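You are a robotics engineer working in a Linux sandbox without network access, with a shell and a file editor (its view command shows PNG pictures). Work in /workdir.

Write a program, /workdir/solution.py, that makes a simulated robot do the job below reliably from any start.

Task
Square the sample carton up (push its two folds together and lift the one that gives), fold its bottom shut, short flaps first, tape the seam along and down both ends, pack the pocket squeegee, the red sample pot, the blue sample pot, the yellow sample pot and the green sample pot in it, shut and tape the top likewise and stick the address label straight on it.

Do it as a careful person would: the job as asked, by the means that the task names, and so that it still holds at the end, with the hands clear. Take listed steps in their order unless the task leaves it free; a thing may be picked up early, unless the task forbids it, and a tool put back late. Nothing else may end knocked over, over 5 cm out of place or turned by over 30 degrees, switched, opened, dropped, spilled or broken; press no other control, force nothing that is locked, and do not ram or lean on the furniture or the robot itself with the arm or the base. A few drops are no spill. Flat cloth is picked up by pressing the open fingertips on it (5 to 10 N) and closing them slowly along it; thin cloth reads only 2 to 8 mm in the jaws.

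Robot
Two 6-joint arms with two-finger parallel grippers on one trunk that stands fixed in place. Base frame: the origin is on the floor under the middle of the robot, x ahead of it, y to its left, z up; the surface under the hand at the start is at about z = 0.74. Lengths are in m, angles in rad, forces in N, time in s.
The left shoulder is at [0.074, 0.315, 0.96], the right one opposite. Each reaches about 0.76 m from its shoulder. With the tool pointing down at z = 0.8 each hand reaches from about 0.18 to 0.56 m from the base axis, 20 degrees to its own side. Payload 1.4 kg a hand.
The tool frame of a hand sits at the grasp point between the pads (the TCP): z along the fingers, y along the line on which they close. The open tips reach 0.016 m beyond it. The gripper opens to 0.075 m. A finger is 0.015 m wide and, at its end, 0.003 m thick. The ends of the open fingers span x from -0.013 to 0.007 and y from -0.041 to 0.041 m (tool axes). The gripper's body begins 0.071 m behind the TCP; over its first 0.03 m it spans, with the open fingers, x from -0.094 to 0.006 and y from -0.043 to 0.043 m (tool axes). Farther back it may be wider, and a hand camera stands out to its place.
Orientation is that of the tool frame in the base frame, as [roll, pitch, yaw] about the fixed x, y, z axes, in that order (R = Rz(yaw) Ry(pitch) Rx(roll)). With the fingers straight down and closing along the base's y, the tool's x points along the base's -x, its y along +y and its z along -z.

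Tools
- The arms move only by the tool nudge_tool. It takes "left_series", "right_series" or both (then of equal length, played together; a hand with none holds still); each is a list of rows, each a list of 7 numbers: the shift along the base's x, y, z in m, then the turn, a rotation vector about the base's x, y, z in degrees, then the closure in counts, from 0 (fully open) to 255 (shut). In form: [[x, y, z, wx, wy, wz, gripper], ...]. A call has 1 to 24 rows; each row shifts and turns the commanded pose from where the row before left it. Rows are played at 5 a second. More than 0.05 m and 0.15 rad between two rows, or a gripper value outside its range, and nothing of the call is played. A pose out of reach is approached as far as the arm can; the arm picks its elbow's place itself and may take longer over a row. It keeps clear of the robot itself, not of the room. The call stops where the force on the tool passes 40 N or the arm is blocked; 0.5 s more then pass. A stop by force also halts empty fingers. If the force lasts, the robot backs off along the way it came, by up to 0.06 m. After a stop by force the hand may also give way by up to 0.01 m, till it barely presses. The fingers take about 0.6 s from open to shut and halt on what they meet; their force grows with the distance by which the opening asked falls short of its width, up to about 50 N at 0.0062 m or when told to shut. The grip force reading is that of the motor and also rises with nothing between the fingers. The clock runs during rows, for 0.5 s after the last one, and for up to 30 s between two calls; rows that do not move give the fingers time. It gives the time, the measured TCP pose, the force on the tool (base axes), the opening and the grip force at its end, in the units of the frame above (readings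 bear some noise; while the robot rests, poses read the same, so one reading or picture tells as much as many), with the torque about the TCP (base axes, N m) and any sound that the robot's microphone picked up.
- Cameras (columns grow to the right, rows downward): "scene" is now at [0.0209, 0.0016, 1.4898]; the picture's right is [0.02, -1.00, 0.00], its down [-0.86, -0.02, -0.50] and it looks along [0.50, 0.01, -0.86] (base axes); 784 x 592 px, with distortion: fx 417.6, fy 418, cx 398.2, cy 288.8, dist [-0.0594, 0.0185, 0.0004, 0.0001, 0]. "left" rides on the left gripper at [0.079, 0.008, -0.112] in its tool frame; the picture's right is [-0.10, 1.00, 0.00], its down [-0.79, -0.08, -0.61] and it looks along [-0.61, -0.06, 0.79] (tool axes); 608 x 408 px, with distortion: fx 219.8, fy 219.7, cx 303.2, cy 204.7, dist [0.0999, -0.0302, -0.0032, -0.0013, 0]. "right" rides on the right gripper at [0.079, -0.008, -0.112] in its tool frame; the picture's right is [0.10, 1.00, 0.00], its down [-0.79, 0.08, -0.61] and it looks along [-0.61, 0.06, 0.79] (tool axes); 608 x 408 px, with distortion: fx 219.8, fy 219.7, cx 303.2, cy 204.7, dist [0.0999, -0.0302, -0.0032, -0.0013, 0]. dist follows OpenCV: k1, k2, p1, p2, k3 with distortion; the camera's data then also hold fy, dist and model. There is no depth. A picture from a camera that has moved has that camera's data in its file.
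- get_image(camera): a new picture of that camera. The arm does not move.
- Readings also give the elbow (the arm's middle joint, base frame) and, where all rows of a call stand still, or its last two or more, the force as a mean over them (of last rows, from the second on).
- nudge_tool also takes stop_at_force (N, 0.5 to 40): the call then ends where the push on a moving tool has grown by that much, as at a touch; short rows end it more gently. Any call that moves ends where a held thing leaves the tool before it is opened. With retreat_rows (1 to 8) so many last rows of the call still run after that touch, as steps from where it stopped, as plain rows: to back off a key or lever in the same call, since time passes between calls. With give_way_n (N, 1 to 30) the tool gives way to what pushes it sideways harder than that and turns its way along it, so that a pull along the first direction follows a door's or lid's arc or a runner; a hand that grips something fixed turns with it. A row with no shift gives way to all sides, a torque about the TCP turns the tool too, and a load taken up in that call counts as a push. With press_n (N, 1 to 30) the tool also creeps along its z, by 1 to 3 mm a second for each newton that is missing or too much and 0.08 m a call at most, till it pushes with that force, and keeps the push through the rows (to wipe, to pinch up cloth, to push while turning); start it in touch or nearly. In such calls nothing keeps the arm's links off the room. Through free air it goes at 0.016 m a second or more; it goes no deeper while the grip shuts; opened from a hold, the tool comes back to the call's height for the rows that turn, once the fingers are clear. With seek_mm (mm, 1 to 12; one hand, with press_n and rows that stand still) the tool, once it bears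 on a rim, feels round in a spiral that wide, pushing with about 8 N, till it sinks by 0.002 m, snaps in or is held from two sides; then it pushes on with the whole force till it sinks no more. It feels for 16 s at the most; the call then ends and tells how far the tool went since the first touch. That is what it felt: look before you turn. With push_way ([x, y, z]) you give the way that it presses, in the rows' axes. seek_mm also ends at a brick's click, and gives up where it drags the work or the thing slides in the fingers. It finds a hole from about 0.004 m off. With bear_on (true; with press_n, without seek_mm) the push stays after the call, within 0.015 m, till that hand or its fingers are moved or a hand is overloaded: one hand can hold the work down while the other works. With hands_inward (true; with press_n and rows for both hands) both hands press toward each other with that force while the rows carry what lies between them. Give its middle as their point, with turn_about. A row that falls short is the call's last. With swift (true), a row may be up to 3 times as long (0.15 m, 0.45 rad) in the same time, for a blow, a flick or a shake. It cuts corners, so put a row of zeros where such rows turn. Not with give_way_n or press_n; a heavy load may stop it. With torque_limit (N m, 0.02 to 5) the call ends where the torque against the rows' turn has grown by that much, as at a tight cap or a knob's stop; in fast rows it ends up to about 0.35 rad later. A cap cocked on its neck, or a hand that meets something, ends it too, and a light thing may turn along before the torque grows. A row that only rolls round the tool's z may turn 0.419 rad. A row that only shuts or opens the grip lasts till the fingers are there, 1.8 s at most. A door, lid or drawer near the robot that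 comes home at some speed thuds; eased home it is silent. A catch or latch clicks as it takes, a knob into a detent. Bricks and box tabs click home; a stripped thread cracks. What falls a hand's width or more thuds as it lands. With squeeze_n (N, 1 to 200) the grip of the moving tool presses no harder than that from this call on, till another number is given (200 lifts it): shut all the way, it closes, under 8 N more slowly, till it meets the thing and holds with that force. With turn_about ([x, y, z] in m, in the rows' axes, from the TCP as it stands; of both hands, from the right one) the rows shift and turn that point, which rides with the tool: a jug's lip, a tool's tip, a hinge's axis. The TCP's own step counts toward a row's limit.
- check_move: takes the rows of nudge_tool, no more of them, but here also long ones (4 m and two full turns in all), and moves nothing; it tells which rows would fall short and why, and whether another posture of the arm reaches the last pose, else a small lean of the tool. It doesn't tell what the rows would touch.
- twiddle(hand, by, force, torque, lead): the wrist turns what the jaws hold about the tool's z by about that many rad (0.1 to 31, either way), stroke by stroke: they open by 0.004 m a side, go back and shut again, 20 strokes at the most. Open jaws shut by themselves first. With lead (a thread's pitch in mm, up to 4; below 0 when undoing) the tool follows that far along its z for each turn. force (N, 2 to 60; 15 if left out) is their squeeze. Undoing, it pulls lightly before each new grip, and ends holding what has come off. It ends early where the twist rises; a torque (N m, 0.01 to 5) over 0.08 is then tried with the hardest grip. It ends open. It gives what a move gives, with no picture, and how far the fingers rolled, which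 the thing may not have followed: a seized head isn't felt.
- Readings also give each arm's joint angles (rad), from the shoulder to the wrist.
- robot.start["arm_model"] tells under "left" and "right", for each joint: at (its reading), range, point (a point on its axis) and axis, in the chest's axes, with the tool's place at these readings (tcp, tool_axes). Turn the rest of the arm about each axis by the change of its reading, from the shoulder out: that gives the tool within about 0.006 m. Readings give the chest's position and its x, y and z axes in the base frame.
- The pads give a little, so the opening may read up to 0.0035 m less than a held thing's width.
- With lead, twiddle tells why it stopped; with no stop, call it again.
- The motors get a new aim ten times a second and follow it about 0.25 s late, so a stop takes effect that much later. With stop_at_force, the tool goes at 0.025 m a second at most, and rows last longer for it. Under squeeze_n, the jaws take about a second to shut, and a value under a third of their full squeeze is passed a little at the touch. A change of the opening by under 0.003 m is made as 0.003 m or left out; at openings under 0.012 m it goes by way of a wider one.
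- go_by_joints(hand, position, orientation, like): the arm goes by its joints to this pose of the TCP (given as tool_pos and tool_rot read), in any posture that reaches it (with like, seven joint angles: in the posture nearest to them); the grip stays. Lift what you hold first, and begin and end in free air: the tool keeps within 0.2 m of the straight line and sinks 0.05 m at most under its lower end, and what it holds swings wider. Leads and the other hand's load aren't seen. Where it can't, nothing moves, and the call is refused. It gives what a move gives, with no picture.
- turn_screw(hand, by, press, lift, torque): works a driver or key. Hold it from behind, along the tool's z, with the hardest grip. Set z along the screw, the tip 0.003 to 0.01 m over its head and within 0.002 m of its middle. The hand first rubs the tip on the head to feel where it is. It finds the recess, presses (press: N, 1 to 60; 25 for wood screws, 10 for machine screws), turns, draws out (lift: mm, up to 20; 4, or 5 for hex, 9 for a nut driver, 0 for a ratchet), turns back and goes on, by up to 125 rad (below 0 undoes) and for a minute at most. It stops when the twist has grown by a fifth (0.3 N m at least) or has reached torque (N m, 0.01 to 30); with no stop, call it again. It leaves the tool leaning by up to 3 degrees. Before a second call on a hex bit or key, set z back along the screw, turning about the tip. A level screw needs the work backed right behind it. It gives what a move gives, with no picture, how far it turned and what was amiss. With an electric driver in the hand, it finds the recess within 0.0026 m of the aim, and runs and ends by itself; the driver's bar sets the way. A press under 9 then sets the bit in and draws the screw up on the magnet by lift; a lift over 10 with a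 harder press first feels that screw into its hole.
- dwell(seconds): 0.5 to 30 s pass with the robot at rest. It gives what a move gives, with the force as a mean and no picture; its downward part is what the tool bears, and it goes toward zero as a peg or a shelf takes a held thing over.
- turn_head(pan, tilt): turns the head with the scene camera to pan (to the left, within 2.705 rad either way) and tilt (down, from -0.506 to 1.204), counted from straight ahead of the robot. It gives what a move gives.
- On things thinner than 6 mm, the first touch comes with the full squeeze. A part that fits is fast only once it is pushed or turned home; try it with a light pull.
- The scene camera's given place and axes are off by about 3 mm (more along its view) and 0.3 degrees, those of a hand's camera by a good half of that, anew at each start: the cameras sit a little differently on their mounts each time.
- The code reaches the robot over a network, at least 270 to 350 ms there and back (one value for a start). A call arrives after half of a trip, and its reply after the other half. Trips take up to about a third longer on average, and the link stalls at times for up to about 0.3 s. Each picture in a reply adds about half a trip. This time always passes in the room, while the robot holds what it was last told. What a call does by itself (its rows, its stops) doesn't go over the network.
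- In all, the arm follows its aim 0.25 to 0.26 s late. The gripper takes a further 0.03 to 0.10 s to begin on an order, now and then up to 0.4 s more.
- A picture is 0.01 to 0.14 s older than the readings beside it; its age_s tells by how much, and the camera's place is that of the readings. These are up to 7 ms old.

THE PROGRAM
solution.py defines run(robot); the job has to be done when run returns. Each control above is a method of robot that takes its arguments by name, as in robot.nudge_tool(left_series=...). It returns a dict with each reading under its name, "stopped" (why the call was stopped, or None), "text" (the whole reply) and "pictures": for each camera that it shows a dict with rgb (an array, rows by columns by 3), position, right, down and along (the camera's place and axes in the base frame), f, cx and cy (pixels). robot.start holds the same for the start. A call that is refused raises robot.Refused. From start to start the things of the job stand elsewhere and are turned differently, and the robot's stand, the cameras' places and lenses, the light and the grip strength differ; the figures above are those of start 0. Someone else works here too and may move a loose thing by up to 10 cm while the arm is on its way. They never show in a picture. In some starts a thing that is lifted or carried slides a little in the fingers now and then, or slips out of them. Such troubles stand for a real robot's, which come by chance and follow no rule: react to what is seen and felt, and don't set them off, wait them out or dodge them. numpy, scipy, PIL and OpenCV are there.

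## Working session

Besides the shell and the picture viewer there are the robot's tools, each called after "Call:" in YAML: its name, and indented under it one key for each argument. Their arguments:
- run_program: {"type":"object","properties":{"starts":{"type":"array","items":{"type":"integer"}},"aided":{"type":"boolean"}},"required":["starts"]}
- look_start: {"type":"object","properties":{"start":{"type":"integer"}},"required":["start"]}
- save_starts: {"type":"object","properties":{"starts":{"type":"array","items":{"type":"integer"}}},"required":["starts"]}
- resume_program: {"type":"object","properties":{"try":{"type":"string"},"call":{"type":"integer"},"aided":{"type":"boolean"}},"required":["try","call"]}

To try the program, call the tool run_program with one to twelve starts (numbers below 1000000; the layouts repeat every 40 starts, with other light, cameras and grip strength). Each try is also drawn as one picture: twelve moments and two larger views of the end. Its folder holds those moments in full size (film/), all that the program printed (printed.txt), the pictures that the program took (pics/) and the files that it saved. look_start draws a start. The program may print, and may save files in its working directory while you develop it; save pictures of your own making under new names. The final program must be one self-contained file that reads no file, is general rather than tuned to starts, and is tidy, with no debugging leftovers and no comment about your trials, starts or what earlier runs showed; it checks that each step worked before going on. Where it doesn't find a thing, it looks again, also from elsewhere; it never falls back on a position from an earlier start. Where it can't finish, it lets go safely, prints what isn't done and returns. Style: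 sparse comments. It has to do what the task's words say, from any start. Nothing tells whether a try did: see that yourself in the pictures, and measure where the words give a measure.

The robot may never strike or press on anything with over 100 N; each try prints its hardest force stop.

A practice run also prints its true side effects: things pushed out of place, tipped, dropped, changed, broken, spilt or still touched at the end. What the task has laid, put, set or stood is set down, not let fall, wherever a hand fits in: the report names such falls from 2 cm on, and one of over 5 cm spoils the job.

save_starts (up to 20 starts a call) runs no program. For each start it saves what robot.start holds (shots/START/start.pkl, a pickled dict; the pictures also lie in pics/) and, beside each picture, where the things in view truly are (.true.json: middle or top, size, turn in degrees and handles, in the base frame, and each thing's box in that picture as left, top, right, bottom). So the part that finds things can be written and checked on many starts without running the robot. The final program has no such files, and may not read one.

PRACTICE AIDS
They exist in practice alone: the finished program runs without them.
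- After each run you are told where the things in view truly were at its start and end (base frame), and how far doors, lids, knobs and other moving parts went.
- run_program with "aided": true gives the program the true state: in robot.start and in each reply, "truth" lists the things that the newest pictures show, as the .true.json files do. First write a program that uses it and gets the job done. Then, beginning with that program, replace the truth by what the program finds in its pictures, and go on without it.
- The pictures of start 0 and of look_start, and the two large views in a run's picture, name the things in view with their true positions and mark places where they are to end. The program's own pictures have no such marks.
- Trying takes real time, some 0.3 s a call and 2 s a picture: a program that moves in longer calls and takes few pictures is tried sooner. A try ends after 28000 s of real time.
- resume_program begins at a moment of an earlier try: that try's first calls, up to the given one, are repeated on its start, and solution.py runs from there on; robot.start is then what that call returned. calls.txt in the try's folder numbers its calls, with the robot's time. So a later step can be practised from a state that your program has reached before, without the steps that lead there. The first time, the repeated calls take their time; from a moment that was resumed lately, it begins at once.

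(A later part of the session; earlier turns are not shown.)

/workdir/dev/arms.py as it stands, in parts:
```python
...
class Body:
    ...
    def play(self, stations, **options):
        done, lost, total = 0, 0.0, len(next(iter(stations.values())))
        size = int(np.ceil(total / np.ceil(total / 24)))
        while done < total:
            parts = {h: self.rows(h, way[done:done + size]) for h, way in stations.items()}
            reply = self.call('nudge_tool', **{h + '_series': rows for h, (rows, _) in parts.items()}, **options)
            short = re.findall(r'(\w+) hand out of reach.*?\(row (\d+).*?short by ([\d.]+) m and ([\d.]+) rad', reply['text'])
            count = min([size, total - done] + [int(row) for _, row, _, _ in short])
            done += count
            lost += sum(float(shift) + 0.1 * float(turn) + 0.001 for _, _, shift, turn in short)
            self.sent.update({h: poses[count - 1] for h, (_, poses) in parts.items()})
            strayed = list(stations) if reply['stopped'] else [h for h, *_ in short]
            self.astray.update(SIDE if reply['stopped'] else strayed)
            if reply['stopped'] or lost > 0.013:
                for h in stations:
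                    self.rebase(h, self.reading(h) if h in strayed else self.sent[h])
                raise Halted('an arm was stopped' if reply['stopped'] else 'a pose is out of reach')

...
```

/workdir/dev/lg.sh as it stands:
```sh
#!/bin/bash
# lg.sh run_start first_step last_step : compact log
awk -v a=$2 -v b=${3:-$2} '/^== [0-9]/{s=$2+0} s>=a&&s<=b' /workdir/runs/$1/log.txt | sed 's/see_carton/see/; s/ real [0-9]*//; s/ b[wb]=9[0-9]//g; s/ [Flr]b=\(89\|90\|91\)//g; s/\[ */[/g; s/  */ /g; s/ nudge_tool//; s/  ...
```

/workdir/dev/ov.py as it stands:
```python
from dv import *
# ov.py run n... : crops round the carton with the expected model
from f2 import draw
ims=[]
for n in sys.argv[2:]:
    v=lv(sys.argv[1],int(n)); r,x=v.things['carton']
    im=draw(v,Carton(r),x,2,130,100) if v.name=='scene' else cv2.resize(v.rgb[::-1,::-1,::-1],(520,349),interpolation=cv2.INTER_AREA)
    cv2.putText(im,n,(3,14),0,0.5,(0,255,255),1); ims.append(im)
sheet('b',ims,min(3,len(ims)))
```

```bash
cd /workdir/dev; grep -n "^def \|^class \|^[A-Z_, ]* = " see.py; sed -n '/^def survey_poses/,$p' see.py; sed -n '/^def swing/,/^$/p' see.py; awk -F'[# ]' '$2>=18 && $2<=30' ../runs/070_start40/trace.txt | cut -c1-190 | sed 's/nudge_tool//'; head -4 ../runs/070_start40/log.txt | cut -c1-220
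```

```text
3:TABLE = 0.74
4:PARK = {h: (vec(0.27, 0.52 * SIDE[h], 0.99), rot(Z, 35 * SIDE[h]) @ rot(Y, -25) @ DOWN) for h in SIDE}
7:def box_corners(lo, hi):
11:def hand_hulls(width):
21:def robot_mask(view, hands=None):
32:            P = chain(h, ik(h, p, R)[0])[2]
50:def brightness(view):
54:def along_edges(edges, spacing):
63:def flat_outline():
75:def on_table(x):
79:def bright_edges(view, light, mask, points, inward, reach):
95:def find_flat(view):
108:        R = _rz(yaw)
129:def survey_poses(body, h, flat, count, seed):
135:        R = rot(Z, -SIDE[h] * rng.uniform(-20, 120)) @ rot(X, rng.uniform(-40, 40)) @ rot(Y, rng.uniform(-40, 25)) @ DOWN
151:class Survey:
238:def swing(body, **goals):
def survey_poses(body, h, flat, count, seed):
    """Varied postures from which the hand's camera sees most of the flat carton."""
    o, R = on_table(flat)
    middle = o + R @ vec(0.075, 0, 0.01)
    rng, found = np.random.default_rng(seed), []
    for _ in range(3000):
        R = rot(Z, -SIDE[h] * rng.uniform(-20, 120)) @ rot(X, rng.uniform(-40, 40)) @ rot(Y, rng.uniform(-40, 25)) @ DOWN
        eye = middle - R @ unit(vec(-0.22, 0, 1)) * rng.uniform(0.29, 0.36)
        p = eye - R @ vec(0.079, 0, -0.112)
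        q, margin = body.cal[h].joints(p, R)
        if margin > 0.25 and 0.88 < p[2] < 1.02 and eye[2] > 0.97 and 0.24 < p[0] < middle[0] + 0.04:
            found.append((q, (p, R)))
    chosen = [min(found, key=lambda f: np.linalg.norm(f[0][3:] - vec(1.0, PI / 2, 0)))]
    while len(chosen) < count:
        chosen.append(max(found, key=lambda f: min(np.linalg.norm(f[0] - c[0]) for c in chosen)))
    way = chosen[:1]
    rest = chosen[1:]
    while rest:
        way.append(rest.pop(int(np.argmin([np.linalg.norm(c[0] - way[-1][0]) for c in rest]))))
    return [pose for _, pose in way]


class Survey:
    """Fits both arms and the head's camera to pictures of the flat carton."""

    def __init__(self, body, view, flat):
        self.body, self.shots = body, []
        self.points, tangents = flat_outline()
        self.inward = np.cross(Z, tangents)
        self.x = np.r_[flat, np.zeros(42)]
        self.sigma = np.r_[1.0, 1.0, 1.0, 0.003, 0.003, 0.005, np.radians([0.25] * 3), Calibration.SIGMA, Calibration.SIGMA]
        self.prior = self.x.copy()
        self.add(view)

    @staticmethod
    def part(h):
        return np.s_[9:27] if h == 'left' else np.s_[27:45]

    def place(self, view, x):
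        if view.name == 'scene':
            p, R = view.given
            view.p, view.R = p + R @ x[3:6], R @ expm(x[6:9])
        else:
            view.p, view.R = Calibration(view.name, x[self.part(view.name)]).camera(view.reading, *view.given)

    def error(self, shot, x):
        view, target, normal, ok = shot
        self.place(view, x)
        o, R = on_table(x)
        return ((view.project(o + self.points[ok] @ R.T) - target[ok]) * normal[ok]).sum(1)

    def solve(self, shots, free, scale):
        def full(y):
            x = self.x.copy()
            x[free] = y
            return x

        def errors(y):
            x = full(y)
            e = np.concatenate([self.error(s, x) for s in shots]) / scale
            return np.r_[0.5 * np.sign(e) * np.sqrt(np.log1p(e * e)), ((x - self.prior) / self.sigma)[free]]
        return full(least_squares(errors, self.x[free], x_scale=self.sigma[free].clip(0, 0.05), max_nfev=12).x)

    def match(self, view, light, mask, x, reach):
        self.place(view, x)
        o, R = on_table(x)
        *found, seen = bright_edges(view, light, mask, o + self.points @ R.T, self.inward @ R.T, reach)
        return (view, *found), seen.sum()

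    def add(self, view):
        light, mask = brightness(view), robot_mask(view)
        if view.name == 'scene':
            for reach in (5, 3, 2):
                shot = self.match(view, light, mask, self.x, reach)[0]
                self.x = self.solve(self.shots + [shot], np.s_[:9], 1.0)
            self.shots.append(shot)
            return True
        known = [s for s in self.shots if s[0].name == view.name]
        free, before, best = self.part(view.name), self.x, (0.6, None, None)
        for reaches in ((8, 5, 3, 2), (28, 18, 12, 8, 5, 3, 2), (16, 12, 8, 5, 3, 2)):
            self.x = before
            for reach in reaches:
                shot, seen = self.match(view, light, mask, self.x, reach)
                self.x = self.solve(known + [shot], free, max(1.0, reach / 4))
            share = (abs(self.error(shot, self.x)) < 1.5).sum() / max(seen, 60)
            if share > best[0]:
                best = share, self.x, shot
            if share > 0.9:
                break
        self.x = before
        if best[1] is None:
            return False
        self.x = best[1]
        self.shots.append(best[2])
        self.apply()
        return True

    def apply(self):
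        for h in SIDE:
            self.body.cal[h] = Calibration(h, self.x[self.part(h)].copy())
            self.body.goal[h] = pressing(self.body.cal[h].true(*self.body.sent[h]))
        self.body.head = self.x[3:9].copy()

    def finish(self):
        self.x = self.solve(self.shots, np.s_[:], 1.0)
        self.apply()
        return self.x[:3].copy()


def swing(body, **goals):
    """Moves through free air, evenly in the joints."""
    ways = {}
    for h, goal in goals.items():
        q0, q1 = (body.cal[h].joints(*pose[:2])[0] for pose in (body.aim(h), goal))
        body.trim[h] = np.zeros(6)
        ways[h] = q0, q1
    n = max(int(np.ceil(np.abs(q1 - q0).max() / 0.095)) for q0, q1 in ways.values()) + 1
    body.move(**{h: [body.cal[h].true(*chain(h, q0 + (q1 - q0) * (k + 1) / n)[:2]) for k in range(n)]
                 for h, (q0, q1) in ways.items()}, step=0.049, turn=0.148)
def swing(body, **goals):
    """Moves through free air, evenly in the joints."""
    ways = {}
    for h, goal in goals.items():
        q0, q1 = (body.cal[h].joints(*pose[:2])[0] for pose in (body.aim(h), goal))
        body.trim[h] = np.zeros(6)
        ways[h] = q0, q1
    n = max(int(np.ceil(np.abs(q1 - q0).max() / 0.095)) for q0, q1 in ways.values()) + 1
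    body.move(**{h: [body.cal[h].true(*chain(h, q0 + (q1 - q0) * (k + 1) / n)[:2]) for k in range(n)]
                 for h, (q0, q1) in ways.items()}, step=0.049, turn=0.148)
#19  play calibrate<take_stock<attempt t=43 | l [265   0 908] lag [-1 -1 -1] 0d F [ 2 -2  0] w75 
#21  play calibrate<take_stock<attempt t=49 
#22  play calibrate<take_stock<attempt t=53 | r [ 313 -129  966] lag [1 3 0] 0d F [-2 -1  0] w75 
#24  play calibrate<take_stock<attempt t=57 | r [ 251 -193  911] lag [0 0 0] 1d F [1 1 1] w75 
#26  play calibrate<take_stock<attempt t=60 | r [ 245 -186  887] lag [ -2 -56   1] 114d F [-2  0 -3] w75 
#27  play calibrate<take_stock<attempt t=61 | r [ 245 -185  887] lag [ -2 -56   1] 114d F [-1  0 -1] w75 
#28  play let_go<attempt t=62 | r [ 245 -185  887] lag [0 0 0] 0d F [-1  0  0] w75 
#29  play rise<let_go<attempt t=63 | r [ 245 -185  887] lag [  0   0 -80] 0d F [ 0 -1  0] w75 
#30  play park<let_go<attempt t=67 
== 0 look round call 0 t=0 real 0
  #26 nudge_tool ["right hand out of reach, approached as far as the arm can: row 4 (row 4: the arm would meet the robot's body; short by 0.004 m and 0.07 rad)"]
  #27 nudge_tool ["right hand out of reach, approached as far as the arm can: row 1 (row 1: the arm would meet the robot's body; short by 0.006 m and 0.14 rad)"]
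  ** #27 TROUBLE a pose is out of reach play<move<swing<calibrate<take_stock<attempt
```

```bash
cd /workdir/dev; W=190 ./lg.sh 070_start49 8 12 | head -40; echo;  W=170 ./lg.sh 070_start50 3 4 | head -40; echo; W=170 ./lg.sh 070_start55 4 6 | head -40
```

```text
== 8 pack the squeegee call 446 t=1074
 #458 see [381 -25 -77.4 87.9 0 -27 0 -26] 0.82 | T lt=-25 rt=-22
 arranged [381 -25 -77.4] need 28 stand 25 clamp 27
 search squeegee [514 324 -101.4] err [0 2 -0.4]
 grip squeegee [256. 1. 7.] room 6
 #466 hover squeegee [512 324 -100.7] err [-2 2 0.3] [0.92]
 #471 still_there 0.86
 #485 see [381 -25 -77.5 87.9 0 -27 0 -26] 0.80 | T lt=-25 rt=-22
 put_in True {'s': '[-13 -2 757.0 3.0 12]'}
== 9 pack the red pot call 486 t=1172
 arranged [381 -25 -77.5] need 28 stand 24 clamp 27
 search red [600 345 0.0] err [-1 1 0.0]
 grip red [10. -0. 12.] room 17
 !! #492 descend<hover<pick left margin -0.05 at 0/3 j3
 !! #493 descend<hover<pick left margin 0.00 at 0/1 j3
 !! #494 descend<hover<pick left margin 0.00 at 0/1 j3
 !! #495 descend<hover<pick left margin 0.05 at 0/1 j3
 !! #496 descend<hover<pick left margin 0.05 at 0/1 j3
 !! #497 descend<hover<pick left margin 0.05 at 0/1 j3
 #497 hover red [613 351 0.0] err [12 7 0.0] [1.0]
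 #502 still_there 0.11
 #502 lower_in failed
 #504 see [334 -43 -89.5 87.9 0 -27 0 -26] 0.75 | T rt=-22 rw=87
 #506 still_there 0.88
 #517 lower_in failed
 #519 see [334 -43 -89.5 87.9 0 -27 0 -26] 0.75 | T rt=-22 rw=87
 #521 still_there 0.88
 #532 lower_in failed
 #534 see [334 -43 -89.5 87.9 0 -27 0 -26] 0.74 | T rt=-22 rw=87
 #536 still_there 0.88
 #546 lower_in failed
 #547 ['heard: thud', 'stopped in row 12 (left hand): the held thing left the tool; the commanded pose is now the measured one']
 ** #547 TROUBLE an arm was stopped play<move<travel<park<put_in<pack<attempt
 #550 see [334 -43 -89.5 87.9 0 -27 0 -26] 0.75 | T rt=-22 rw=87
 #563 see [383 -26 -76.6 87.9 0 -27 0 -26] 0.77 | T lt=-25 rt=-21
 arranged [383 -26 -76.6] need 27 stand 25 clamp 26
 ** #575 TROUBLE not found: red search<pack<attempt
 #578 see [383 -26 -76.7 87.9 0 -27 0 -26] 0.76 | T lt=-25 rt=-21
 arranged [383 -26 -76.7] need 27 stand 25 clamp 26
 ** #590 TROUBLE not found: red search<pack<attempt

== 3 fold the short bottom flaps call 193 t=474
 arranged [417 -60 -89.7] need 29 stand 21 clamp 80
 #202 look [415 -58 866] -0.4 Ft=2 lb=150 lw=88 rb=150
 #207 see [416 -58 -89.6 89.3 0 103 0 89] 0.75 | T
== 4 fold the long bottom flaps call 207 t=533
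 #219 see [407 -134 -55.1 89.3 0 88 0 88] 0.79 | T
 arranged [407 -134 -55.1] need 12 stand 16 clamp 14
 #243 look [393 -176 885] 45.5 bb=50 Fb=4 Ft=13 rb=129
 #249 see [415 -183 -52.5 89.3 -1 88 27 88] 0.83 | T bb=27 lw=87
 !! #253 descend<begin<take right margin 0.05 at 2/3 j4
 !! #254 descend<begin<take right margin 0.05 at 0/1 j4
 #261 see [410 -135 -53.1 89.3 -1 88 27 88] 0.79 | T
 arranged [410 -135 -53.1] need 14 stand 17 clamp 20
 #280 look [401 -186 891] 47.1 bb=31 Ft=16 rb=137 rt=3
 !! #284 rise<finish<fold_long right margin 0.05 at 2/3 j4
 #286 see [423 -201 -55.4 89.3 1 88 27 88] 0.78 | T bb=27 Ft=5 lw=87 rb=92
 !! #290 descend<begin<take right margin 0.05 at 2/3 j4
 !! #291 descend<begin<take right margin 0.05 at 0/1 j4
 !! #292 descend<begin<take right margin 0.05 at 0/1 j4
 #299 see [410 -135 -53.9 89.3 1 88 27 88] 0.81 | T Ft=5
 arranged [410 -135 -53.9] need 13 stand 17 clamp 21
 #302 still_there 0.88
 #318 look [399 -181 889] 48.2 bb=31 Ft=16 rb=135 rt=3 rw=87
 #324 see [421 -209 -57.4 89.3 -1 88 26 88] 0.80 | T [421 -211 866] 29.6 bb=25 Ft=6
 #337 see [407 -134 -54.4 89.3 -1 88 26 88] 0.80 | T Ft=6
 arranged [407 -134 -54.4] need 13 stand 16 clamp 20
 #356 look [396 -179 889] 46.8 bb=32 Fb=-3 Ft=16 rb=134 rt=3 rw=87
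 #362 see [418 -195 -56.9 89.3 -1 88 27 88] 0.79 | T [420 -196 866] 31.1 bb=27 Ft=6
 #375 see [406 -135 -53.2 89.3 -1 88 27 88] 0.82 | T Ft=6
 arranged [406 -135 -53.2] need 13 stand 15 clamp 19
 #394 look [398 -180 889] 47.7 bb=32 Fb=-2 Ft=16 rb=134 rt=3 rw=87
 #400 see [420 -193 -53.3 89.3 -0 88 25 88] 0.79 | T bb=25 Ft=6 lw=87
 ** #400 TROUBLE the long flaps do not stay down fold_long<attempt
 #401 see [420 -193 -53.1 89.3 -1 88 25 88] 0.80 | T bb=25 Ft=6 lw=87
 !! #405 descend<begin<take right margin 0.01 at 2/3 j4
 !! #406 descend<begin<take right margin 0.01 at 0/1 j4
 !! #407 descend<begin<take right margin 0.01 at 0/1 j4
 #414 see [406 -130 -56.2 89.3 -1 88 25 88] 0.81 | T Ft=5
 arranged [406 -130 -56.2] need 10 stand 15 clamp 19
 #417 still_there 0.87

== 4 fold the long bottom flaps call 271 t=636
 #282 see [390 -177 -52.6 90.1 0 88 0 88] 0.76 | T rb=92
 arranged [390 -177 -52.6] need 9 stand 42 clamp 11
 !! #287 descend<begin<fold_far right margin 0.05 at 2/3 j4
 !! #288 descend<begin<fold_far right margin 0.05 at 0/1 j4
 !! #289 descend<begin<fold_far right margin 0.05 at 0/1 j4
 #306 look [371 -218 885] 51.1 bb=62 Fb=2 Ft=14 rb=128 rw=90
 #313 see [385 -236 -53.0 90.1 0 88 34 88] 0.79 | T bb=35 Ft=4 rb=93
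 arranged [385 -236 -53.0] need -31 stand 31 clamp -13
 #340 look [367 -249 866] 36.6 bt=4 Fb=88 Ft=4 lw=87
 #345 see [368 -249 -50.5 90.1 57 88 53 88] 0.81 | T bb=53 Fb=52 Ft=4 rb=92
== 5 tape the bottom call 345 t=832
 arranged [368 -249 -50.5] need 13 stand 31 clamp -20
 #351 hover gun [405 -627 17.8] err [1 2 -0.2] [1.02]
 #354 see [368 -249 -50.7 90.1 57 88 53 88] 0.80 | T bb=53 Fb=52 Ft=4 rb=92
 #368 see [368 -253 -50.4 90.1 90 88 90 88] 0.79 | T [364 -251 866] 36.6 Ft=6 lw=87 rb=92
 #412 ['heard: snap']
 #429 see [367 -251 -50.6 90.1 90 88 90 88] 0.75 | T Ft=4 rb=92 rw=87
 taped 1.0
 taped 1.0
== 6 stand it upright call 429 t=994
 arranged [367 -251 -50.6] need -51 stand 30 clamp -20
 !! #432 begin<take<roll_over right margin -0.16 at 18/25 j4
 #434 ["left: row 4 (row 4: the arm would meet the robot's body; short by 0.012 m and 0.0 rad)"]
 ** #434 TROUBLE a pose is out of reach play<move<descend<begin<take<roll_over<roll_to<attempt
 #440 see [367 -251 -50.7 90.1 90 90 90 90] 0.72 | T Ft=4 rb=92 rw=87
 arranged [367 -251 -50.7] need -51 stand 30 clamp -19
 !! #443 begin<take<roll_over right margin -0.16 at 18/25 j4
 #445 ["left: row 4 (row 4: the arm would meet the robot's body; short by 0.012 m and 0.0 rad)"]
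 ** #445 TROUBLE a pose is out of reach play<move<descend<begin<take<roll_over<roll_to<attempt
 #451 see [367 -251 -50.6 90.1 90 90 90 90] 0.74 | T Ft=4 rb=92 rw=87
 arranged [367 -251 -50.6] need -51 stand 30 clamp -19
 !! #454 begin<take<roll_over right margin -0.16 at 18/25 j4
 #456 ["left: row 4 (row 4: the arm would meet the robot's body; short by 0.011 m and 0.0 rad)"]
 #457 ["left: row 1 (row 1: the arm would meet the robot's body; short by 0.013 m and 0.0 rad)"]
 ** #457 TROUBLE a pose is out of reach play<move<descend<begin<take<roll_over<roll_to<attempt
 #463 see [367 -251 -50.6 90.1 90 90 90 90] 0.74 | T Ft=4 rb=92 rw=87
 arranged [367 -251 -50.6] need -51 stand 30 clamp -20
 !! #466 begin<take<roll_over right margin -0.17 at 18/25 j4
 #468 ["left: row 4 (row 4: the arm would meet the robot's body; short by 0.011 m and 0.0 rad)"]
```

```bash
cd /workdir/dev; for r in ../runs/070_start*; do b=$(basename $r); echo "$b: $(W=170 ./lg.sh $b 4 4 | grep -E 'look' | head -1| cut -c1-80) || $(W=170 ./lg.sh $b 14 14 | grep -E 'look' | head -1| cut -c1-80)"; done; awk -F'[# ]' '$2>=222 && $2<=246' ../runs/070_start50/trace.txt | cut -c1-190 | sed 's/nudge_tool//; s/play//; s/<fold_long<attempt//'; python3 ov.py 070_start50 243 280 
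```

```text
070_start40:  || 
070_start43:  #215 look [415 -76 866] 41.0 bb=88 Ft=3 lw=87 rb=121 ||  #623 look [425 -106 792] -54.5 Ft=88 lt=91 lw=88 rt=122 rw=88
070_start44:  #274 look [398 -161 867] 35.8 bb=89 lw=87 rb=122 ||  #844 look [396 -160 792] -56.8 Ft=88 lt=91 lw=88 rt=122 rw=88
070_start46:  || 
070_start47:  || 
070_start49:  #235 look [433 -134 870] 36.3 bt=3 lw=87 rb=123 || 
070_start50:  #243 look [393 -176 885] 45.5 bb=50 Fb=4 Ft=13 rb=129 || 
070_start51:  #211 look [425 -136 866] 37.3 bb=88 lb=92 lw=87 rb=123 ||  #631 look [392 -128 792] -61.2 Ft=84 lt=92 lw=88 rt=121 rw=88
070_start53:  #237 look [400 -158 867] 35.5 lb=92 lw=87 rb=122 ||  #668 look [398 -108 792] -53.0 Ft=84 lt=92 lw=88 rt=120 rw=88
070_start54:  #216 look [420 -84 869] 42.1 bb=87 lw=87 rb=124 ||  #633 look [434 -106 792] -54.2 Ft=85 lt=91 lw=88 rt=121 rw=88
070_start55:  #306 look [371 -218 885] 51.1 bb=62 Fb=2 Ft=14 rb=128 rw=90 || 
070_start57:  #227 look [404 -140 866] 35.5 lw=87 rb=123 ||  #698 look [426 -103 792] -55.3 Ft=88 lt=92 lw=87 rt=121 rw=87
#222   begin<fold_far<fold_long t=580 | l [ 524 -108 1043] lag [1 1 2] 1d F [-14   7  -3] w0 | r [ 429 -238 1016] lag [-3 -4  2] 0d F [-3  1 -1] w0 
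#224   descend<begin<fold_far t=583 | l [ 524 -108  974] lag [1 0 2] 0d F [ 5 -3  1] w0 | r [ 432 -238  949] lag [-1 -3  4] 0d F [ 0 -1  2] w0 
#225   descend<begin<fold_far t=584 | l [ 524 -109  969] lag [ 0 -1 -3] 0d F [ 1  0 -1] w0 | r [ 434 -235  945] lag [0 0 0] 0d F [ 0 -1  0] w0 
#226   descend<begin<fold_far t=585 | l [ 524 -109  970] lag [ 1 -1 -3] 0d F [ 8 -3  0] w0 | r [ 434 -235  945] lag [0 0 0] 0d F [0 0 2] w0 
#227   fold_far t=587 | l [ 524 -109  969] lag [ 1 -1 -3] 0d F [ 4 -1  0] w0 | r [ 435 -234  927] lag [1 1 2] 0d F [ 6 -2  5] w0 
#228   fold_far t=588 | l [ 524 -109  969] lag [ 1 -1 -3] 0d F [ 3 -2  0] w0 | r [ 432 -239  910] lag [ -2  -4 -11] 2d F [-1  1  3] w0 
#229   fold_far t=590 | l [ 524 -109  969] lag [ 1 -1 -3] 0d F [ 3 -2  1] w0 | r [ 439 -244  890] lag [  5  -9 -29] 4d F [ 2 -1 10] w0 
#230   crease<fold_far<fold_long t=591 | l [ 513 -116  973] lag [ 0  0 -3] 1d F [12 -6  1] w0 | r [ 438 -244  890] lag [  4  -9 -29] 4d F [ 3 -2 11] w0 
#231   crease<fold_far<fold_long t=593 | l [ 498 -124  971] lag [-9 -3 -6] 2d F [ 8 -3  1] w0 | r [ 439 -243  890] lag [  5  -8 -29] 4d F [-3 -1  9] w0 
#232   crease<fold_far<fold_long t=594 | l [ 492 -127  968] lag [-10  -2 -10] 3d F [14 -2  2] w0 | r [ 444 -242  890] lag [ 10  -7 -29] 4d F [-6 -2 10] w0 
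#233   crease<fold_far<fold_long t=595 | l [ 490 -128  966] lag [ -7   0 -11] 2d F [2 2 0] w0 | r [ 448 -241  890] lag [ 14  -6 -29] 5d F [-5 -2  9] w0 
#234   crease<fold_far<fold_long t=596 | l [ 491 -129  966] lag [  0   4 -10] 2d F [12 -3  2] w0 | r [ 448 -241  890] lag [ 15  -6 -29] 5d F [ 0 -2 10] w0 
#235   crease<fold_far<fold_long t=598 | l [ 487 -130  968] lag [ 4  8 -7] 3d F [12 -2  3] w0 | r [ 448 -241  890] lag [ 14  -6 -29] 5d F [ 2 -3 10] w0 
#236   crease<fold_far<fold_long t=599 | l [ 477 -136  967] lag [ 0  6 -5] 2d F [2 4 2] w0 | r [ 445 -241  891] lag [ 11  -6 -28] 4d F [-4 -2  7] w0 
#237   crease<fold_far<fold_long t=600 | l [ 471 -146  969] lag [0 1 1] 1d F [3 4 4] w0 | r [ 444 -243  890] lag [ 10  -8 -29] 4d F [-2 -2  8] w0 
#238   crease<fold_far<fold_long t=602 | l [ 467 -152  968] lag [ 2 -1  6] 1d F [6 0 5] w0 | r [ 444 -243  890] lag [ 10  -8 -29] 4d F [ 6 -4 10] w0 
#239   crease<fold_far<fold_long t=603 | l [ 464 -154  968] lag [ 4  1 13] 2d F [-2  8  5] w0 | r [ 442 -242  890] lag [  8  -7 -29] 4d F [-7 -1  9] w0 
#240   crease<fold_far<fold_long t=605 | l [ 467 -159  975] lag [10 -1 27] 4d F [-3  9  9] w0 | r [ 441 -241  891] lag [  7  -6 -28] 3d F [-2 -2  9] w0 
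#241   crease<fold_far<fold_long t=606 | l [ 459 -176  977] lag [  3 -17  36] 6d F [ 1  1 15] w0 | r [ 435 -238  893] lag [  1  -3 -25] 1d F [-1  0 10] w0 
#242   crease<fold_far<fold_long t=608 | l [ 455 -172  975] lag [  0 -12  40] 6d F [-3  3 20] w0 | r [ 431 -235  897] lag [ -3   0 -22] 1d F [ 0  2 10] w0 
#244 dwell wait fold_far t=617 | l [ 454 -172  975] lag [  0 -12  40] 6d F [-2  2 20] w0 | r [ 431 -235  897] lag [ -3   0 -22] 1d F [-1  1 11] w0 
#245   fold_far t=622 | l [ 482 -140  974] lag [-1 -2  0] 0d F [-5  3 -2] w0 | r [ 432 -235  896] lag [ -2   0 -23] 1d F [ 0  0 11] w0 
#246   fold_far t=623 | l [ 482 -140  975] lag [-1 -2  0] 0d F [-2  1 -1] w0 | r [ 430 -235  901] lag [-2  0  4] 1d F [0 1 1] w0 
```

View /workdir/pics/b.png

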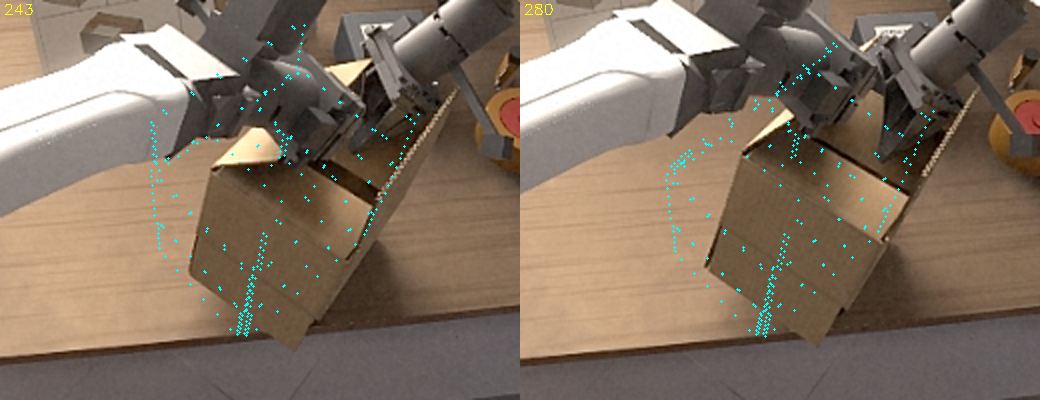

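```bash
cd /workdir/dev; cat pack.py; awk -F'[# ]' '$2>=505 && $2<=518' ../runs/070_start49/trace.txt | cut -c1-150 | sed 's/nudge_tool//; s/play//; s/<put_in<pack//'
```

```text
PINCH = vec(-0.003, 0, 0.008)
FLOOR = 0.008
# The hand's pitch in taking each thing, and its stations along the carton's floor: along, across, turn, roll, pitch.
# The hand just fits between the flaps. The red pot sweeps the squeegee to the left end.
SLOTS = {'squeegee': (7, [(0.016, 0, 10, 8, 11)]),
         'red': (6, [(0.06, 0, 0, 0, 30), (0.045, 0, 0, 0, 21), (0.03, 0, 0, 0, 12), (0.011, 0, 0, 0, 3), (0.013, 0.034, 0, 16, 4)]),
         'blue': (6, [(0.058, -0.008, 0, 0, 30), (0.045, -0.022, 0, -8, 21), (0.03, -0.036, 0, -17, 13), (0.011, -0.036, 0, -16, 4)]),
         'yellow': (42, [(0.072, 0.004, 0, 0, 44), (0.076, 0.04, 12, 14, 45)]),
         'green': (42, [(0.074, -0.022, -8, -10, 45)])}
LABEL_BEADS = np.concatenate([beads((0.02, y, -0.01), (0.075, y, -0.062), 0.012, 4) for y in (-0.03, 0, 0.03)])


def tilted(turn, roll, pitch):
    return rot(Z, turn) @ rot(X, roll) @ rot(Y, -pitch) @ DOWN


def aligned(name, x, turn):
    """The thing's place with the turn that it takes on between jaws of that turn."""
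    return vec(x[0], x[1], turn if name in POTS else turn + (x[2] - turn + 90) // 180 * 180)


def gripping(name, x, turn, roll, pitch):
    o, C = standing_at(x)
    R = tilted(turn, roll, pitch)
    if name in POTS:
        return o + 0.037 * Z - R @ PINCH, R
    ahead = C[:, 0] * np.sign(C[:, 0] @ rot(Z, turn)[:, 0])
    return o + 0.033 * ahead + (0.016 + 0.03 * abs(R[2, 1])) * Z - R @ PINCH, R


def beads_of(name, x):
    return carried(POT_BEADS if name in POTS else SQUEEGEE_BEADS, *standing_at(x))


class Job(Folder):
    """Packs and labels the carton."""

    def plan_grip(self, name, x, pitch):
        """The hand's turn, roll and pitch for a thing, as near to that pitch as there is room, and that room."""
        room = self.room.judge('left', [name], 0.068)

        def worth(d):
            askew = abs(aligned(name, x, d[0])[2] - x[2]) % 360 if name not in POTS else 0.0
            askew = min(askew, 360 - askew)
            pose = gripping(name, x, *d)
            return (min(room(pose), 0.006) - 0.06 * max(0, 0.25 - self.body.margin('left', pose)) - 0.00002 * (abs(d[2] - pitch) + askew + 3 * abs(d[1]))
                    - 0.0005 * (max(0, abs(d[2] - pitch) - 12) / 8 + max(0, askew - 20) + max(0, abs(d[1]) - 15)))
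        turns = range(-110, 111, 20) if name in POTS else (x[2] + 90) % 180 - 90 + vec(-180, 0, 180)
        radial = heading(-homeward('left', x))
        starts = sorted(((t, 0, p) for t in turns for p in (pitch, pitch + 12, 30)), key=lambda d: 1e-6 * abs(d[0] - radial) - worth(d))
        best = max((climb(worth, d, (15, 5, 8), 90, 0.0059) for d in starts[:2]), key=worth)
        return best, room(gripping(name, x, *best))

    def pick(self, name, pitch):
        """Lifts a thing with the left hand. Gives the hand's angles, or nothing if the thing did not come along."""
        body, plans = self.body, []

        def grasp(x):
            plans.append(self.plan_grip(name, x, pitch)[0])
            return gripping(name, x, *plans[-1])
        pose = self.hover('left', name, grasp, 0.068)
        body.jaws(left=0, rows=7, squeeze_n=14)
        x = aligned(name, self.things.pop(name)[1], plans[-1][0])
        self.room.held['left'] = held_by(pose, beads_of(name, x))
        self.in_hand, self.upright = (name, plans[-1]), pose[1].T @ rot(Z, x[2])
        self.rise(0.08, 'left', skip=['tray'])
        return plans[-1] if self.has_hold() else None

    def has_hold(self):
        if 0.044 < self.body.width('left') < 0.062:
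            return True
        self.in_hand, self.room.held['left'] = None, NOTHING
        return False

    def release(self, opening):
        self.body.jaws(left=opening)
        self.in_hand, self.room.held['left'] = None, NOTHING

    def bring_near(self, name, angles, pitch):
        """Sets the held thing down where the hand can take it anew at that pitch."""
        room, load, spots = self.room.judge('left', width=0.068), self.room.held['left'], []
        blocks = Blocks(self.room.blocks())
        for reach in np.arange(0.28, 0.5, 0.025):
            for turn in range(-50, 61, 6):
                x = vec(*vec(0.06, 0.3) + reach * rot(Z, turn)[:2, 0], turn)
                gaps = blocks.clearance(beads_of(name, x)) - 0.01, 0.3 * (x[0] - self.room.edge - 0.05)
                if min(gaps) > 0:
                    spots.append((min(*gaps, room(gripping(name, x, turn, *angles[1:])), room(gripping(name, x, turn, 0, pitch)), 0.015) - 0.00002 * abs(turn), x))
        if not spots:
            raise Trouble(f'no free place to take the {name} anew')
        x = max(spots, key=lambda spot: spot[0])[1]
        pose = shifted(gripping(name, x, x[2], *angles[1:]), -0.003 * Z)
        ways = self.ways_up({'left': pose}, 0.085)
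        self.room.travel(left=ways['left'][-1])
        if self.has_hold():
            self.descend({'left': ways['left'][1:]})
            self.body.move(left=pose, step=0.008)
            self.things[name] = SHAPES[name], vec(*(pose[0] + pose[1] @ load[:, :3].mean(0))[:2], heading((pose[1] @ self.upright)[:, 0]))
            self.release(0.068)
            self.rise(0.08, 'left', skip=[name])
            return True
        return False

    def floor_stations(self, name, x):
        o, C = standing_at(x)
        poses = []
        for along, across, *angles in SLOTS[name][1]:
            R = C @ tilted(*angles)
            balls = carried(self.room.held['left'], np.zeros(3), R)
            p = o + C @ vec(along, across, 0) - R @ PINCH
            poses.append((vec(p[0], p[1], TABLE + FLOOR - (balls[:, 2] - balls[:, 3]).min()), R))
        return poses

    def way_out(self, x, pose):
        """Poses that lead up out of the carton: straight past the things in it, then as the flaps leave room."""
        room = self.room.judge('left', ['carton'], 0.062, self.room.held['left'], WELL.blocks(x[:3]))
        return [pose, shifted(pose, 0.025 * Z)] + way_up(room, shifted(pose, 0.05 * Z), 0.14, PINCH, 0.02)

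    def lower_in(self, name):
        """Brings the held thing down to the carton's floor. Gives its stations there, or nothing if the way is blocked."""
        body = self.body
        floor = self.floor_stations(name, self.carton)
        way = self.way_out(self.carton, shifted(floor[0], 0.004 * Z))
        self.room.travel(left=way[-1])
        if not self.has_hold() or not self.in_place():
            return None
        body.settle('left')
        for k in (5, 3, 2, 1, 0):
            body.move(left=way[k:][-2::-1] if k == 5 else way[k:k + 1], step=0.012)
            if body.pose('left')[0][2] - way[k][0][2] > 0.011 or not self.has_hold():
                body.relax('left')
                body.move(left=way[k + 1:], step=0.025)
                return None
            if k > 1:
                body.settle('left', tries=1)
        return floor

    def put_in(self, name):
        body = self.body
        for _ in range(4):
            floor = self.lower_in(name)
            if floor:
                body.move(left=[shifted(pose, 0.003 * Z) for pose in floor] + floor[-1:], step=0.006, turn=0.05, rest=2)
                self.release(0.062)
                body.move(left=self.way_out(self.carton, floor[-1])[1:], step=0.02)
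                self.packed.append(name)
                body.look('left')
            self.park('left')
            self.see_carton()
            if floor or not self.has_hold():
                return bool(floor)
        raise Trouble(f'the {name} does not go into the carton')

    def packing_room(self, x):
        o, C = standing_at(x)
        poses = [touch(o + C @ vec(s, w, height), C @ tilted(0, 470 * w, pitch))
                 for s, w, height, pitch in ((0.016, 0, 0.012, 11), (0.012, 0, 0.1, 3), (0.013, 0.034, 0.09, 4), (0.013, -0.034, 0.09, 4), (0.08, 0, 0.03, 45))]
        return self.room.spare([{'left': pose} for pose in poses])

    def spread(self):
        """Bends the short flaps outward, so that the hand does not land on their edges."""
        body, self.loose = self.body, {'short': 16}

        def station(x, angle, moment=0.0):
            return {h: inside_short_flap(h, self.rim(x), angle, moment) for h in SIDE}
        x = self.begin(lambda x: station(x, 14), 0.05, lambda x: self.room.spare([station(x, a) for a in (14, -55)]), (0.39, -0.05, -85))
        body.through([station(x, a, np.interp(-a, (-5, 0, 30, 55), (0, 0.08, 0.2, 0.25))) for a in np.linspace(5, -55, 7)], step=0.012)
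        body.wait(6)
        body.through([station(x, a, moment) for a, moment in ((-45, 0.15), (-30, 0.05), (-15, 0), (0, 0))], step=0.012)
        self.expect(short=-25)
        if self.finish(0.05, walls=2, short=12)[[5, 7]].max() > -8:
            raise Trouble('the top flaps do not stay open')

    def pack(self, name):
        pitch = SLOTS[name][0]
        self.arrange(self.packing_room, (0.38, -0.025, -76), pressed=False)
        for _ in range(6):
            self.search('left', name, also=[other for other in POTS if other in self.things and other != name])
            angles = self.pick(name, pitch)
            if angles is None:
                continue
            if abs(angles[2] - pitch) > 11 or abs(angles[1]) > 8:
                self.bring_near(name, angles, pitch)
            elif self.put_in(name):
                return self.body.jaws(left=0, rows=1, squeeze_n=200)
        raise Trouble(f'the {name} could not be packed')

    def label_grip(self, x, more=()):
        """The room for the hand at the label's end, and its dip and turn."""
        o, C = standing_at(x)
        room = self.room.judge('right', ['feeder', 'carton'], 0.03, more=[FEEDER.blocks(x)[0], *more])
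        options = [(min(0.008, *(room(pinching(o + 0.075 * Z - back * C[:, 1], C[:, 1], dip, turn)) for back in (0.043, 0.088)))
                    - 0.00005 * (abs(dip - 28) + abs(turn - 9)), dip, turn) for dip in (28, 36, 44) for turn in (9, 0, 22, -12)]
        return max(options)

    def label_place(self, x):
        c, u, w = self.top(x)
        return c - 0.029 * w, u

    def labelling_room(self, x):
        middle, u = self.label_place(x)
        o, C = standing_at(self.things['feeder'][1])
        _, dip, turn = self.grip_for_label
        hand = np.concatenate(arm_beads('right', pinching(o + 0.075 * Z - 0.07 * C[:, 1], C[:, 1], dip, turn), 0.03))
        stations = [{'right': laying(middle, -u, 0.075, turn)}, {'right': shifted(laying(middle, -u, 0.008, turn), 0.03 * u)},
                    {h: on_label(h, middle, u, 0.05, 5) for h in SIDE}]
        return min(self.room.spare(stations, (0.045, 0.045)), Blocks(Carton(270).blocks(x)).clearance(hand) - 0.01)

    def peel(self):
        body = self.body
        for _ in range(3):
            self.search('right', 'feeder')
            x = self.things['feeder'][1]
            (o, C), (_, dip, turn) = standing_at(x), self.label_grip(x, Carton(270).blocks(self.carton))
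            along, end = C[:, 1], o + 0.075 * Z - 0.043 * C[:, 1]
            body.jaws(right=0.04, rows=1)
            ways = self.ways_up({'right': pinching(end - 0.03 * along, along, dip, turn)}, 0.08)
            self.room.travel(right=ways['right'][-1])
            if paper_share(body.look('right'), o + 0.075 * Z, 0.04 * along, 0.022 * C[:, 0]) > 0.4:
                break
        self.descend(ways)
        body.move(right=pinching(end, along, dip, turn), step=0.01)
        body.settle('right')
        body.jaws(right=0)
        self.label_turn, self.room.held['right'] = turn, held_by(pinching(np.zeros(3), X, 25, turn), LABEL_BEADS)
        pull = (0.012, 0.003), (0.03, 0.012), (0.045, 0.04), (0.045, 0.08)
        body.move(right=[pinching(end - back * along + up * Z, along, dip, turn) for back, up in pull], step=0.006)
        body.move(right=pinching(end - 0.045 * along + 0.16 * Z, along, 30, turn), step=0.015)

    def lay_label(self, middle, u):
        self.body.move(right=[laying(middle, -u, height, self.label_turn) for height in (0.062, 0.045, 0.025, 0.008)], step=0.006)

    def leave_label(self, middle, u):
        """Draws the open fingers off the label's end."""
        self.body.jaws(right=0.012)
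        turn, self.label_turn, self.room.held['right'] = self.label_turn, None, NOTHING
        self.body.move(right=[shifted(laying(middle, -u, height, turn), back * u) for height, back in ((0.01, 0.03), (0.05, 0.035))], step=0.008)

    def smooth_label(self, middle, u):
        """The left hand holds the label down while the right one lets go; then both stroke it from the middle out."""
        body = self.body
        body.jaws(left=0.045, rows=1)
        self.room.held['right'] = NOTHING
        self.room.travel(left=on_label('left', middle, u, 0.02, 0, 0.07))
        body.move(left=on_label('left', middle, u, 0.02, 0, 0.015))
        body.settle('left')
        body.follow([{'left': on_label('left', middle, u, 0.02, force)} for force in (2, 5)], limit=4, yielding=['left'], step=0.008)
        self.leave_label(middle, u)
        body.jaws(right=0.045, rows=1)
        body.move(right=[on_label('right', middle, u, 0.03, 0, 0.06), on_label('right', middle, u, 0.012, 0, 0.02)], step=0.025)
        body.settle('right')
        strokes = (0.02, 0.012), (0.025, 0.025), (0.038, 0.038), (0.052, 0.052)
        body.follow([{h: on_label(h, middle, u, along, 5) for h, along in zip(SIDE, both)} for both in strokes], limit=4, yielding=SIDE, step=0.008)
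        body.let_up(*SIDE)

    def label(self):
        def over(x):
            middle, u = self.label_place(x)
            return {'right': laying(middle, -u, 0.08, self.label_turn)}
        if self.label_turn is None:
            self.grip_for_label = self.label_grip(self.things['feeder'][1])
            self.arrange(self.labelling_room, (0.41, -0.06, -90))
            self.peel()
        middle, u = self.label_place(self.begin(over, 0.04))
        if paper_share(self.look(), middle - 0.02 * u + 0.04 * Z, 0.02 * (u + Z), 0.02 * cross(Z, u)) < 0.2:
            self.label_turn, self.room.held['right'] = None, NOTHING
            raise Trouble('the label did not come along')
        self.lay_label(middle, u)
        self.smooth_label(middle, u)
        middle, u = self.label_place(self.finish(0.06))
        if paper_share(self.seen[1], middle, 0.045 * u, 0.028 * cross(Z, u)) < 0.5:
            raise Trouble('the label does not lie in its place')

    def lay_down(self):
        if self.in_hand and self.has_hold():
            self.bring_near(*self.in_hand, SLOTS[self.in_hand[0]][0])
        if self.body.load['right'][0]:
            self.return_gun()

    def return_label(self):
        if self.label_turn is not None:
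            o, C = standing_at(self.things['feeder'][1])
            self.room.travel(right=laying(o + 0.075 * Z, C[:, 1], 0.09, self.label_turn))
            self.lay_label(o + 0.075 * Z, -C[:, 1])
            self.leave_label(o + 0.075 * Z, -C[:, 1])

    def let_go(self, for_good):
        """Takes the hands off the work and lays down what they hold."""
        busy = [h for h in SIDE if self.body.pose(h)[0][2] < PARK[h][0][2] - 0.02 or self.body.goal[h][2].any()]
        lift = [lambda: self.body.let_up(*busy), lambda: self.rise(0.08, *busy)]
        for action in lift * bool(busy) + [self.lay_down] + [self.return_label] * for_good + [self.park, self.park]:
            try:
                action()
            except (Trouble, self.body.robot.Refused):
                continue

    def attempt(self, step):
        """Does a step, if need be anew from where the things then stand."""
        self.loose = {}
        for tries_left in (3, 2, 1, 0):
            try:
                if tries_left < 3 and self.seen:
                    self.see_carton(**self.loose)
                return step()
            except (Trouble, self.body.robot.Refused):
                self.let_go(not tries_left)
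                if not tries_left:
                    raise

    def steps(self):
        closing = [('fold the short {} flaps', self.fold_short), ('fold the long {} flaps', self.fold_long), ('tape the {}', self.tape)]
        return ([('look round', self.take_stock), ('square the carton', self.square_up), ('turn it bottom up', lambda: self.roll_to(90))]
                + [(text.format('bottom'), step) for text, step in closing] + [('stand it upright', lambda: self.roll_to(270)), ('open its top', self.spread)]
                + [(f'pack the {name}' + ' pot' * (name in POTS), lambda name=name: self.pack(name)) for name in SLOTS]
                + [(text.format('top'), step) for text, step in closing] + [('stick the label on', self.label)])


def run(robot):
    job = Job(robot)
    steps = job.steps()
    for i, (_, step) in enumerate(steps):
        try:
            job.attempt(step)
        except (Trouble, robot.Refused) as trouble:
            print(f'Stopped, as {trouble}. Not done:', '; '.join(text for text, _ in steps[i:]))
            return
#505   lower_in t=1216 | l [337 -96 986] lag [ 3 -2 -1] 0d F [-5  8 -5] w49 
#507   lower_in t=1217 | l [337 -96 982] lag [ 4 -2 -5] 0d F [ 2 -2 -1] w49 
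#508   lower_in t=1218 | l [334 -96 988] lag [ 1 -2  1] 0d F [ 2 -2  1] w49 
#509   lower_in t=1221 | l [332 -93 905] lag [-1  1  6] 1d F [ 1 -2  0] w49 
#510   lower_in t=1222 | l [332 -94 900] lag [-1  0  0] 0d F [-4  7 -3] w49 
#511   lower_in t=1224 | l [334 -97 866] lag [ 1 -1  2] 0d F [ 0 -1  0] w49 
#512   lower_in t=1225 | l [332 -95 862] lag [-1  1 -2] 0d F [-2  1 -1] w49 
#513   lower_in t=1226 | l [332 -96 844] lag [-2  1 -3] 1d F [ 3 -5 -1] w49 
#514   lower_in t=1228 | l [333 -96 844] lag [-1  0 -2] 0d F [ 0 -1 -1] w49 
#515   lower_in t=1229 | l [335 -97 823] lag [ 1 -1  2] 0d F [ 0 -1  1] w49 
#516   lower_in t=1231 | l [ 342 -107  810] lag [  8 -10  14] 3d F [ 1 -2  3] w49 
#517   lower_in t=1234 | l [336 -94 984] lag [ 3 -1 -3] 0d F [-3  4 -4] w49 
#518   park t=1239 
```

```bash
cd /workdir/dev; awk -F'[# ]' '$2>=486 && $2<=504' ../runs/070_start49/trace.txt | cut -c1-150 | sed 's/nudge_tool//; s/play//; s/<put_in<pack//'; ls ../runs/070_start49/v | tail -32 | tr '\n' ' '; python3 ov.py 070_start49 485 502 504; ls ../runs/070_start49
```

```text
#486   pack<attempt t=1172 
#487 turn_head look look<views<search t=1174 
#489   hover<pick<pack t=1177 
#490   hover<pick<pack t=1181 | l [597 342 869] lag [ 3 -2  0] 1d F [5 1 0] w68 
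#492   descend<hover<pick t=1184 | l [602 348 793] lag [ -7  -2 -13] 2d F [-5 -1  2] w68 
#493   descend<hover<pick t=1185 | l [599 348 790] lag [-10  -2 -16] 3d F [-4  0  0] w68 
#494   descend<hover<pick t=1186 | l [588 349 789] lag [-21  -1 -16] 6d F [ 6  0 -3] w68 
#495   descend<hover<pick t=1188 | l [605 351 788] lag [-4  1  3] 2d F [ 3  0 -2] w68 
#496   descend<hover<pick t=1189 | l [617 351 789] lag [8 1 5] 1d F [-2  0  0] w68 
#497   descend<hover<pick t=1190 | l [629 353 793] lag [20  3  9] 5d F [7 0 0] w68 
#498   pick<pack<attempt t=1194 | l [630 353 795] lag [21  3 11] 5d F [1 0 0] w49 
#499   rise<pick<pack t=1196 | l [607 350 855] lag [ 1 -1 -8] 1d F [-5 -1 -2] w49 
#500   lower_in t=1199 | l [394 -78 977] lag [  3  -4 -10] 1d F [ 6 -8  3] w49 
#501 turn_head look look<in_place<lower_in t=1201 | l [395 -77 976] lag [  3  -3 -11] 1d F [ 1 -2  0] w49 
#503   park t=1207 
0488_scene.pkl 0491_left.pkl 0502_scene.pkl 0504_scene.pkl 0506_scene.pkl 0519_scene.pkl 0521_scene.pkl 0534_scene.pkl 0536_scene.pkl 0550_scene.pkl 0554_scene.pkl 0563_scene.pkl 0565_scene.pkl 0567_scene.pkl 0569_scene.pkl 0571_left.pkl 0573_left.pkl 0575_left.pkl 0578_scene.pkl 0580_scene.pkl 0582_scene.pkl 0584_scene.pkl 0586_left.pkl 0588_left.pkl 0590_left.pkl 0593_scene.pkl 0595_scene.pkl 0597_scene.pkl 0599_scene.pkl 0601_left.pkl 0603_left.pkl 0605_left.pkl calls.txt
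film
film.png
log.txt
pics
printed.txt
solution.py
state_0.pkl
state_1.pkl
state_2.pkl
state_3.pkl
state_4.pkl
state_5.pkl
state_6.pkl
state_7.pkl
state_8.pkl
state_9.pkl
trace.txt
v
```

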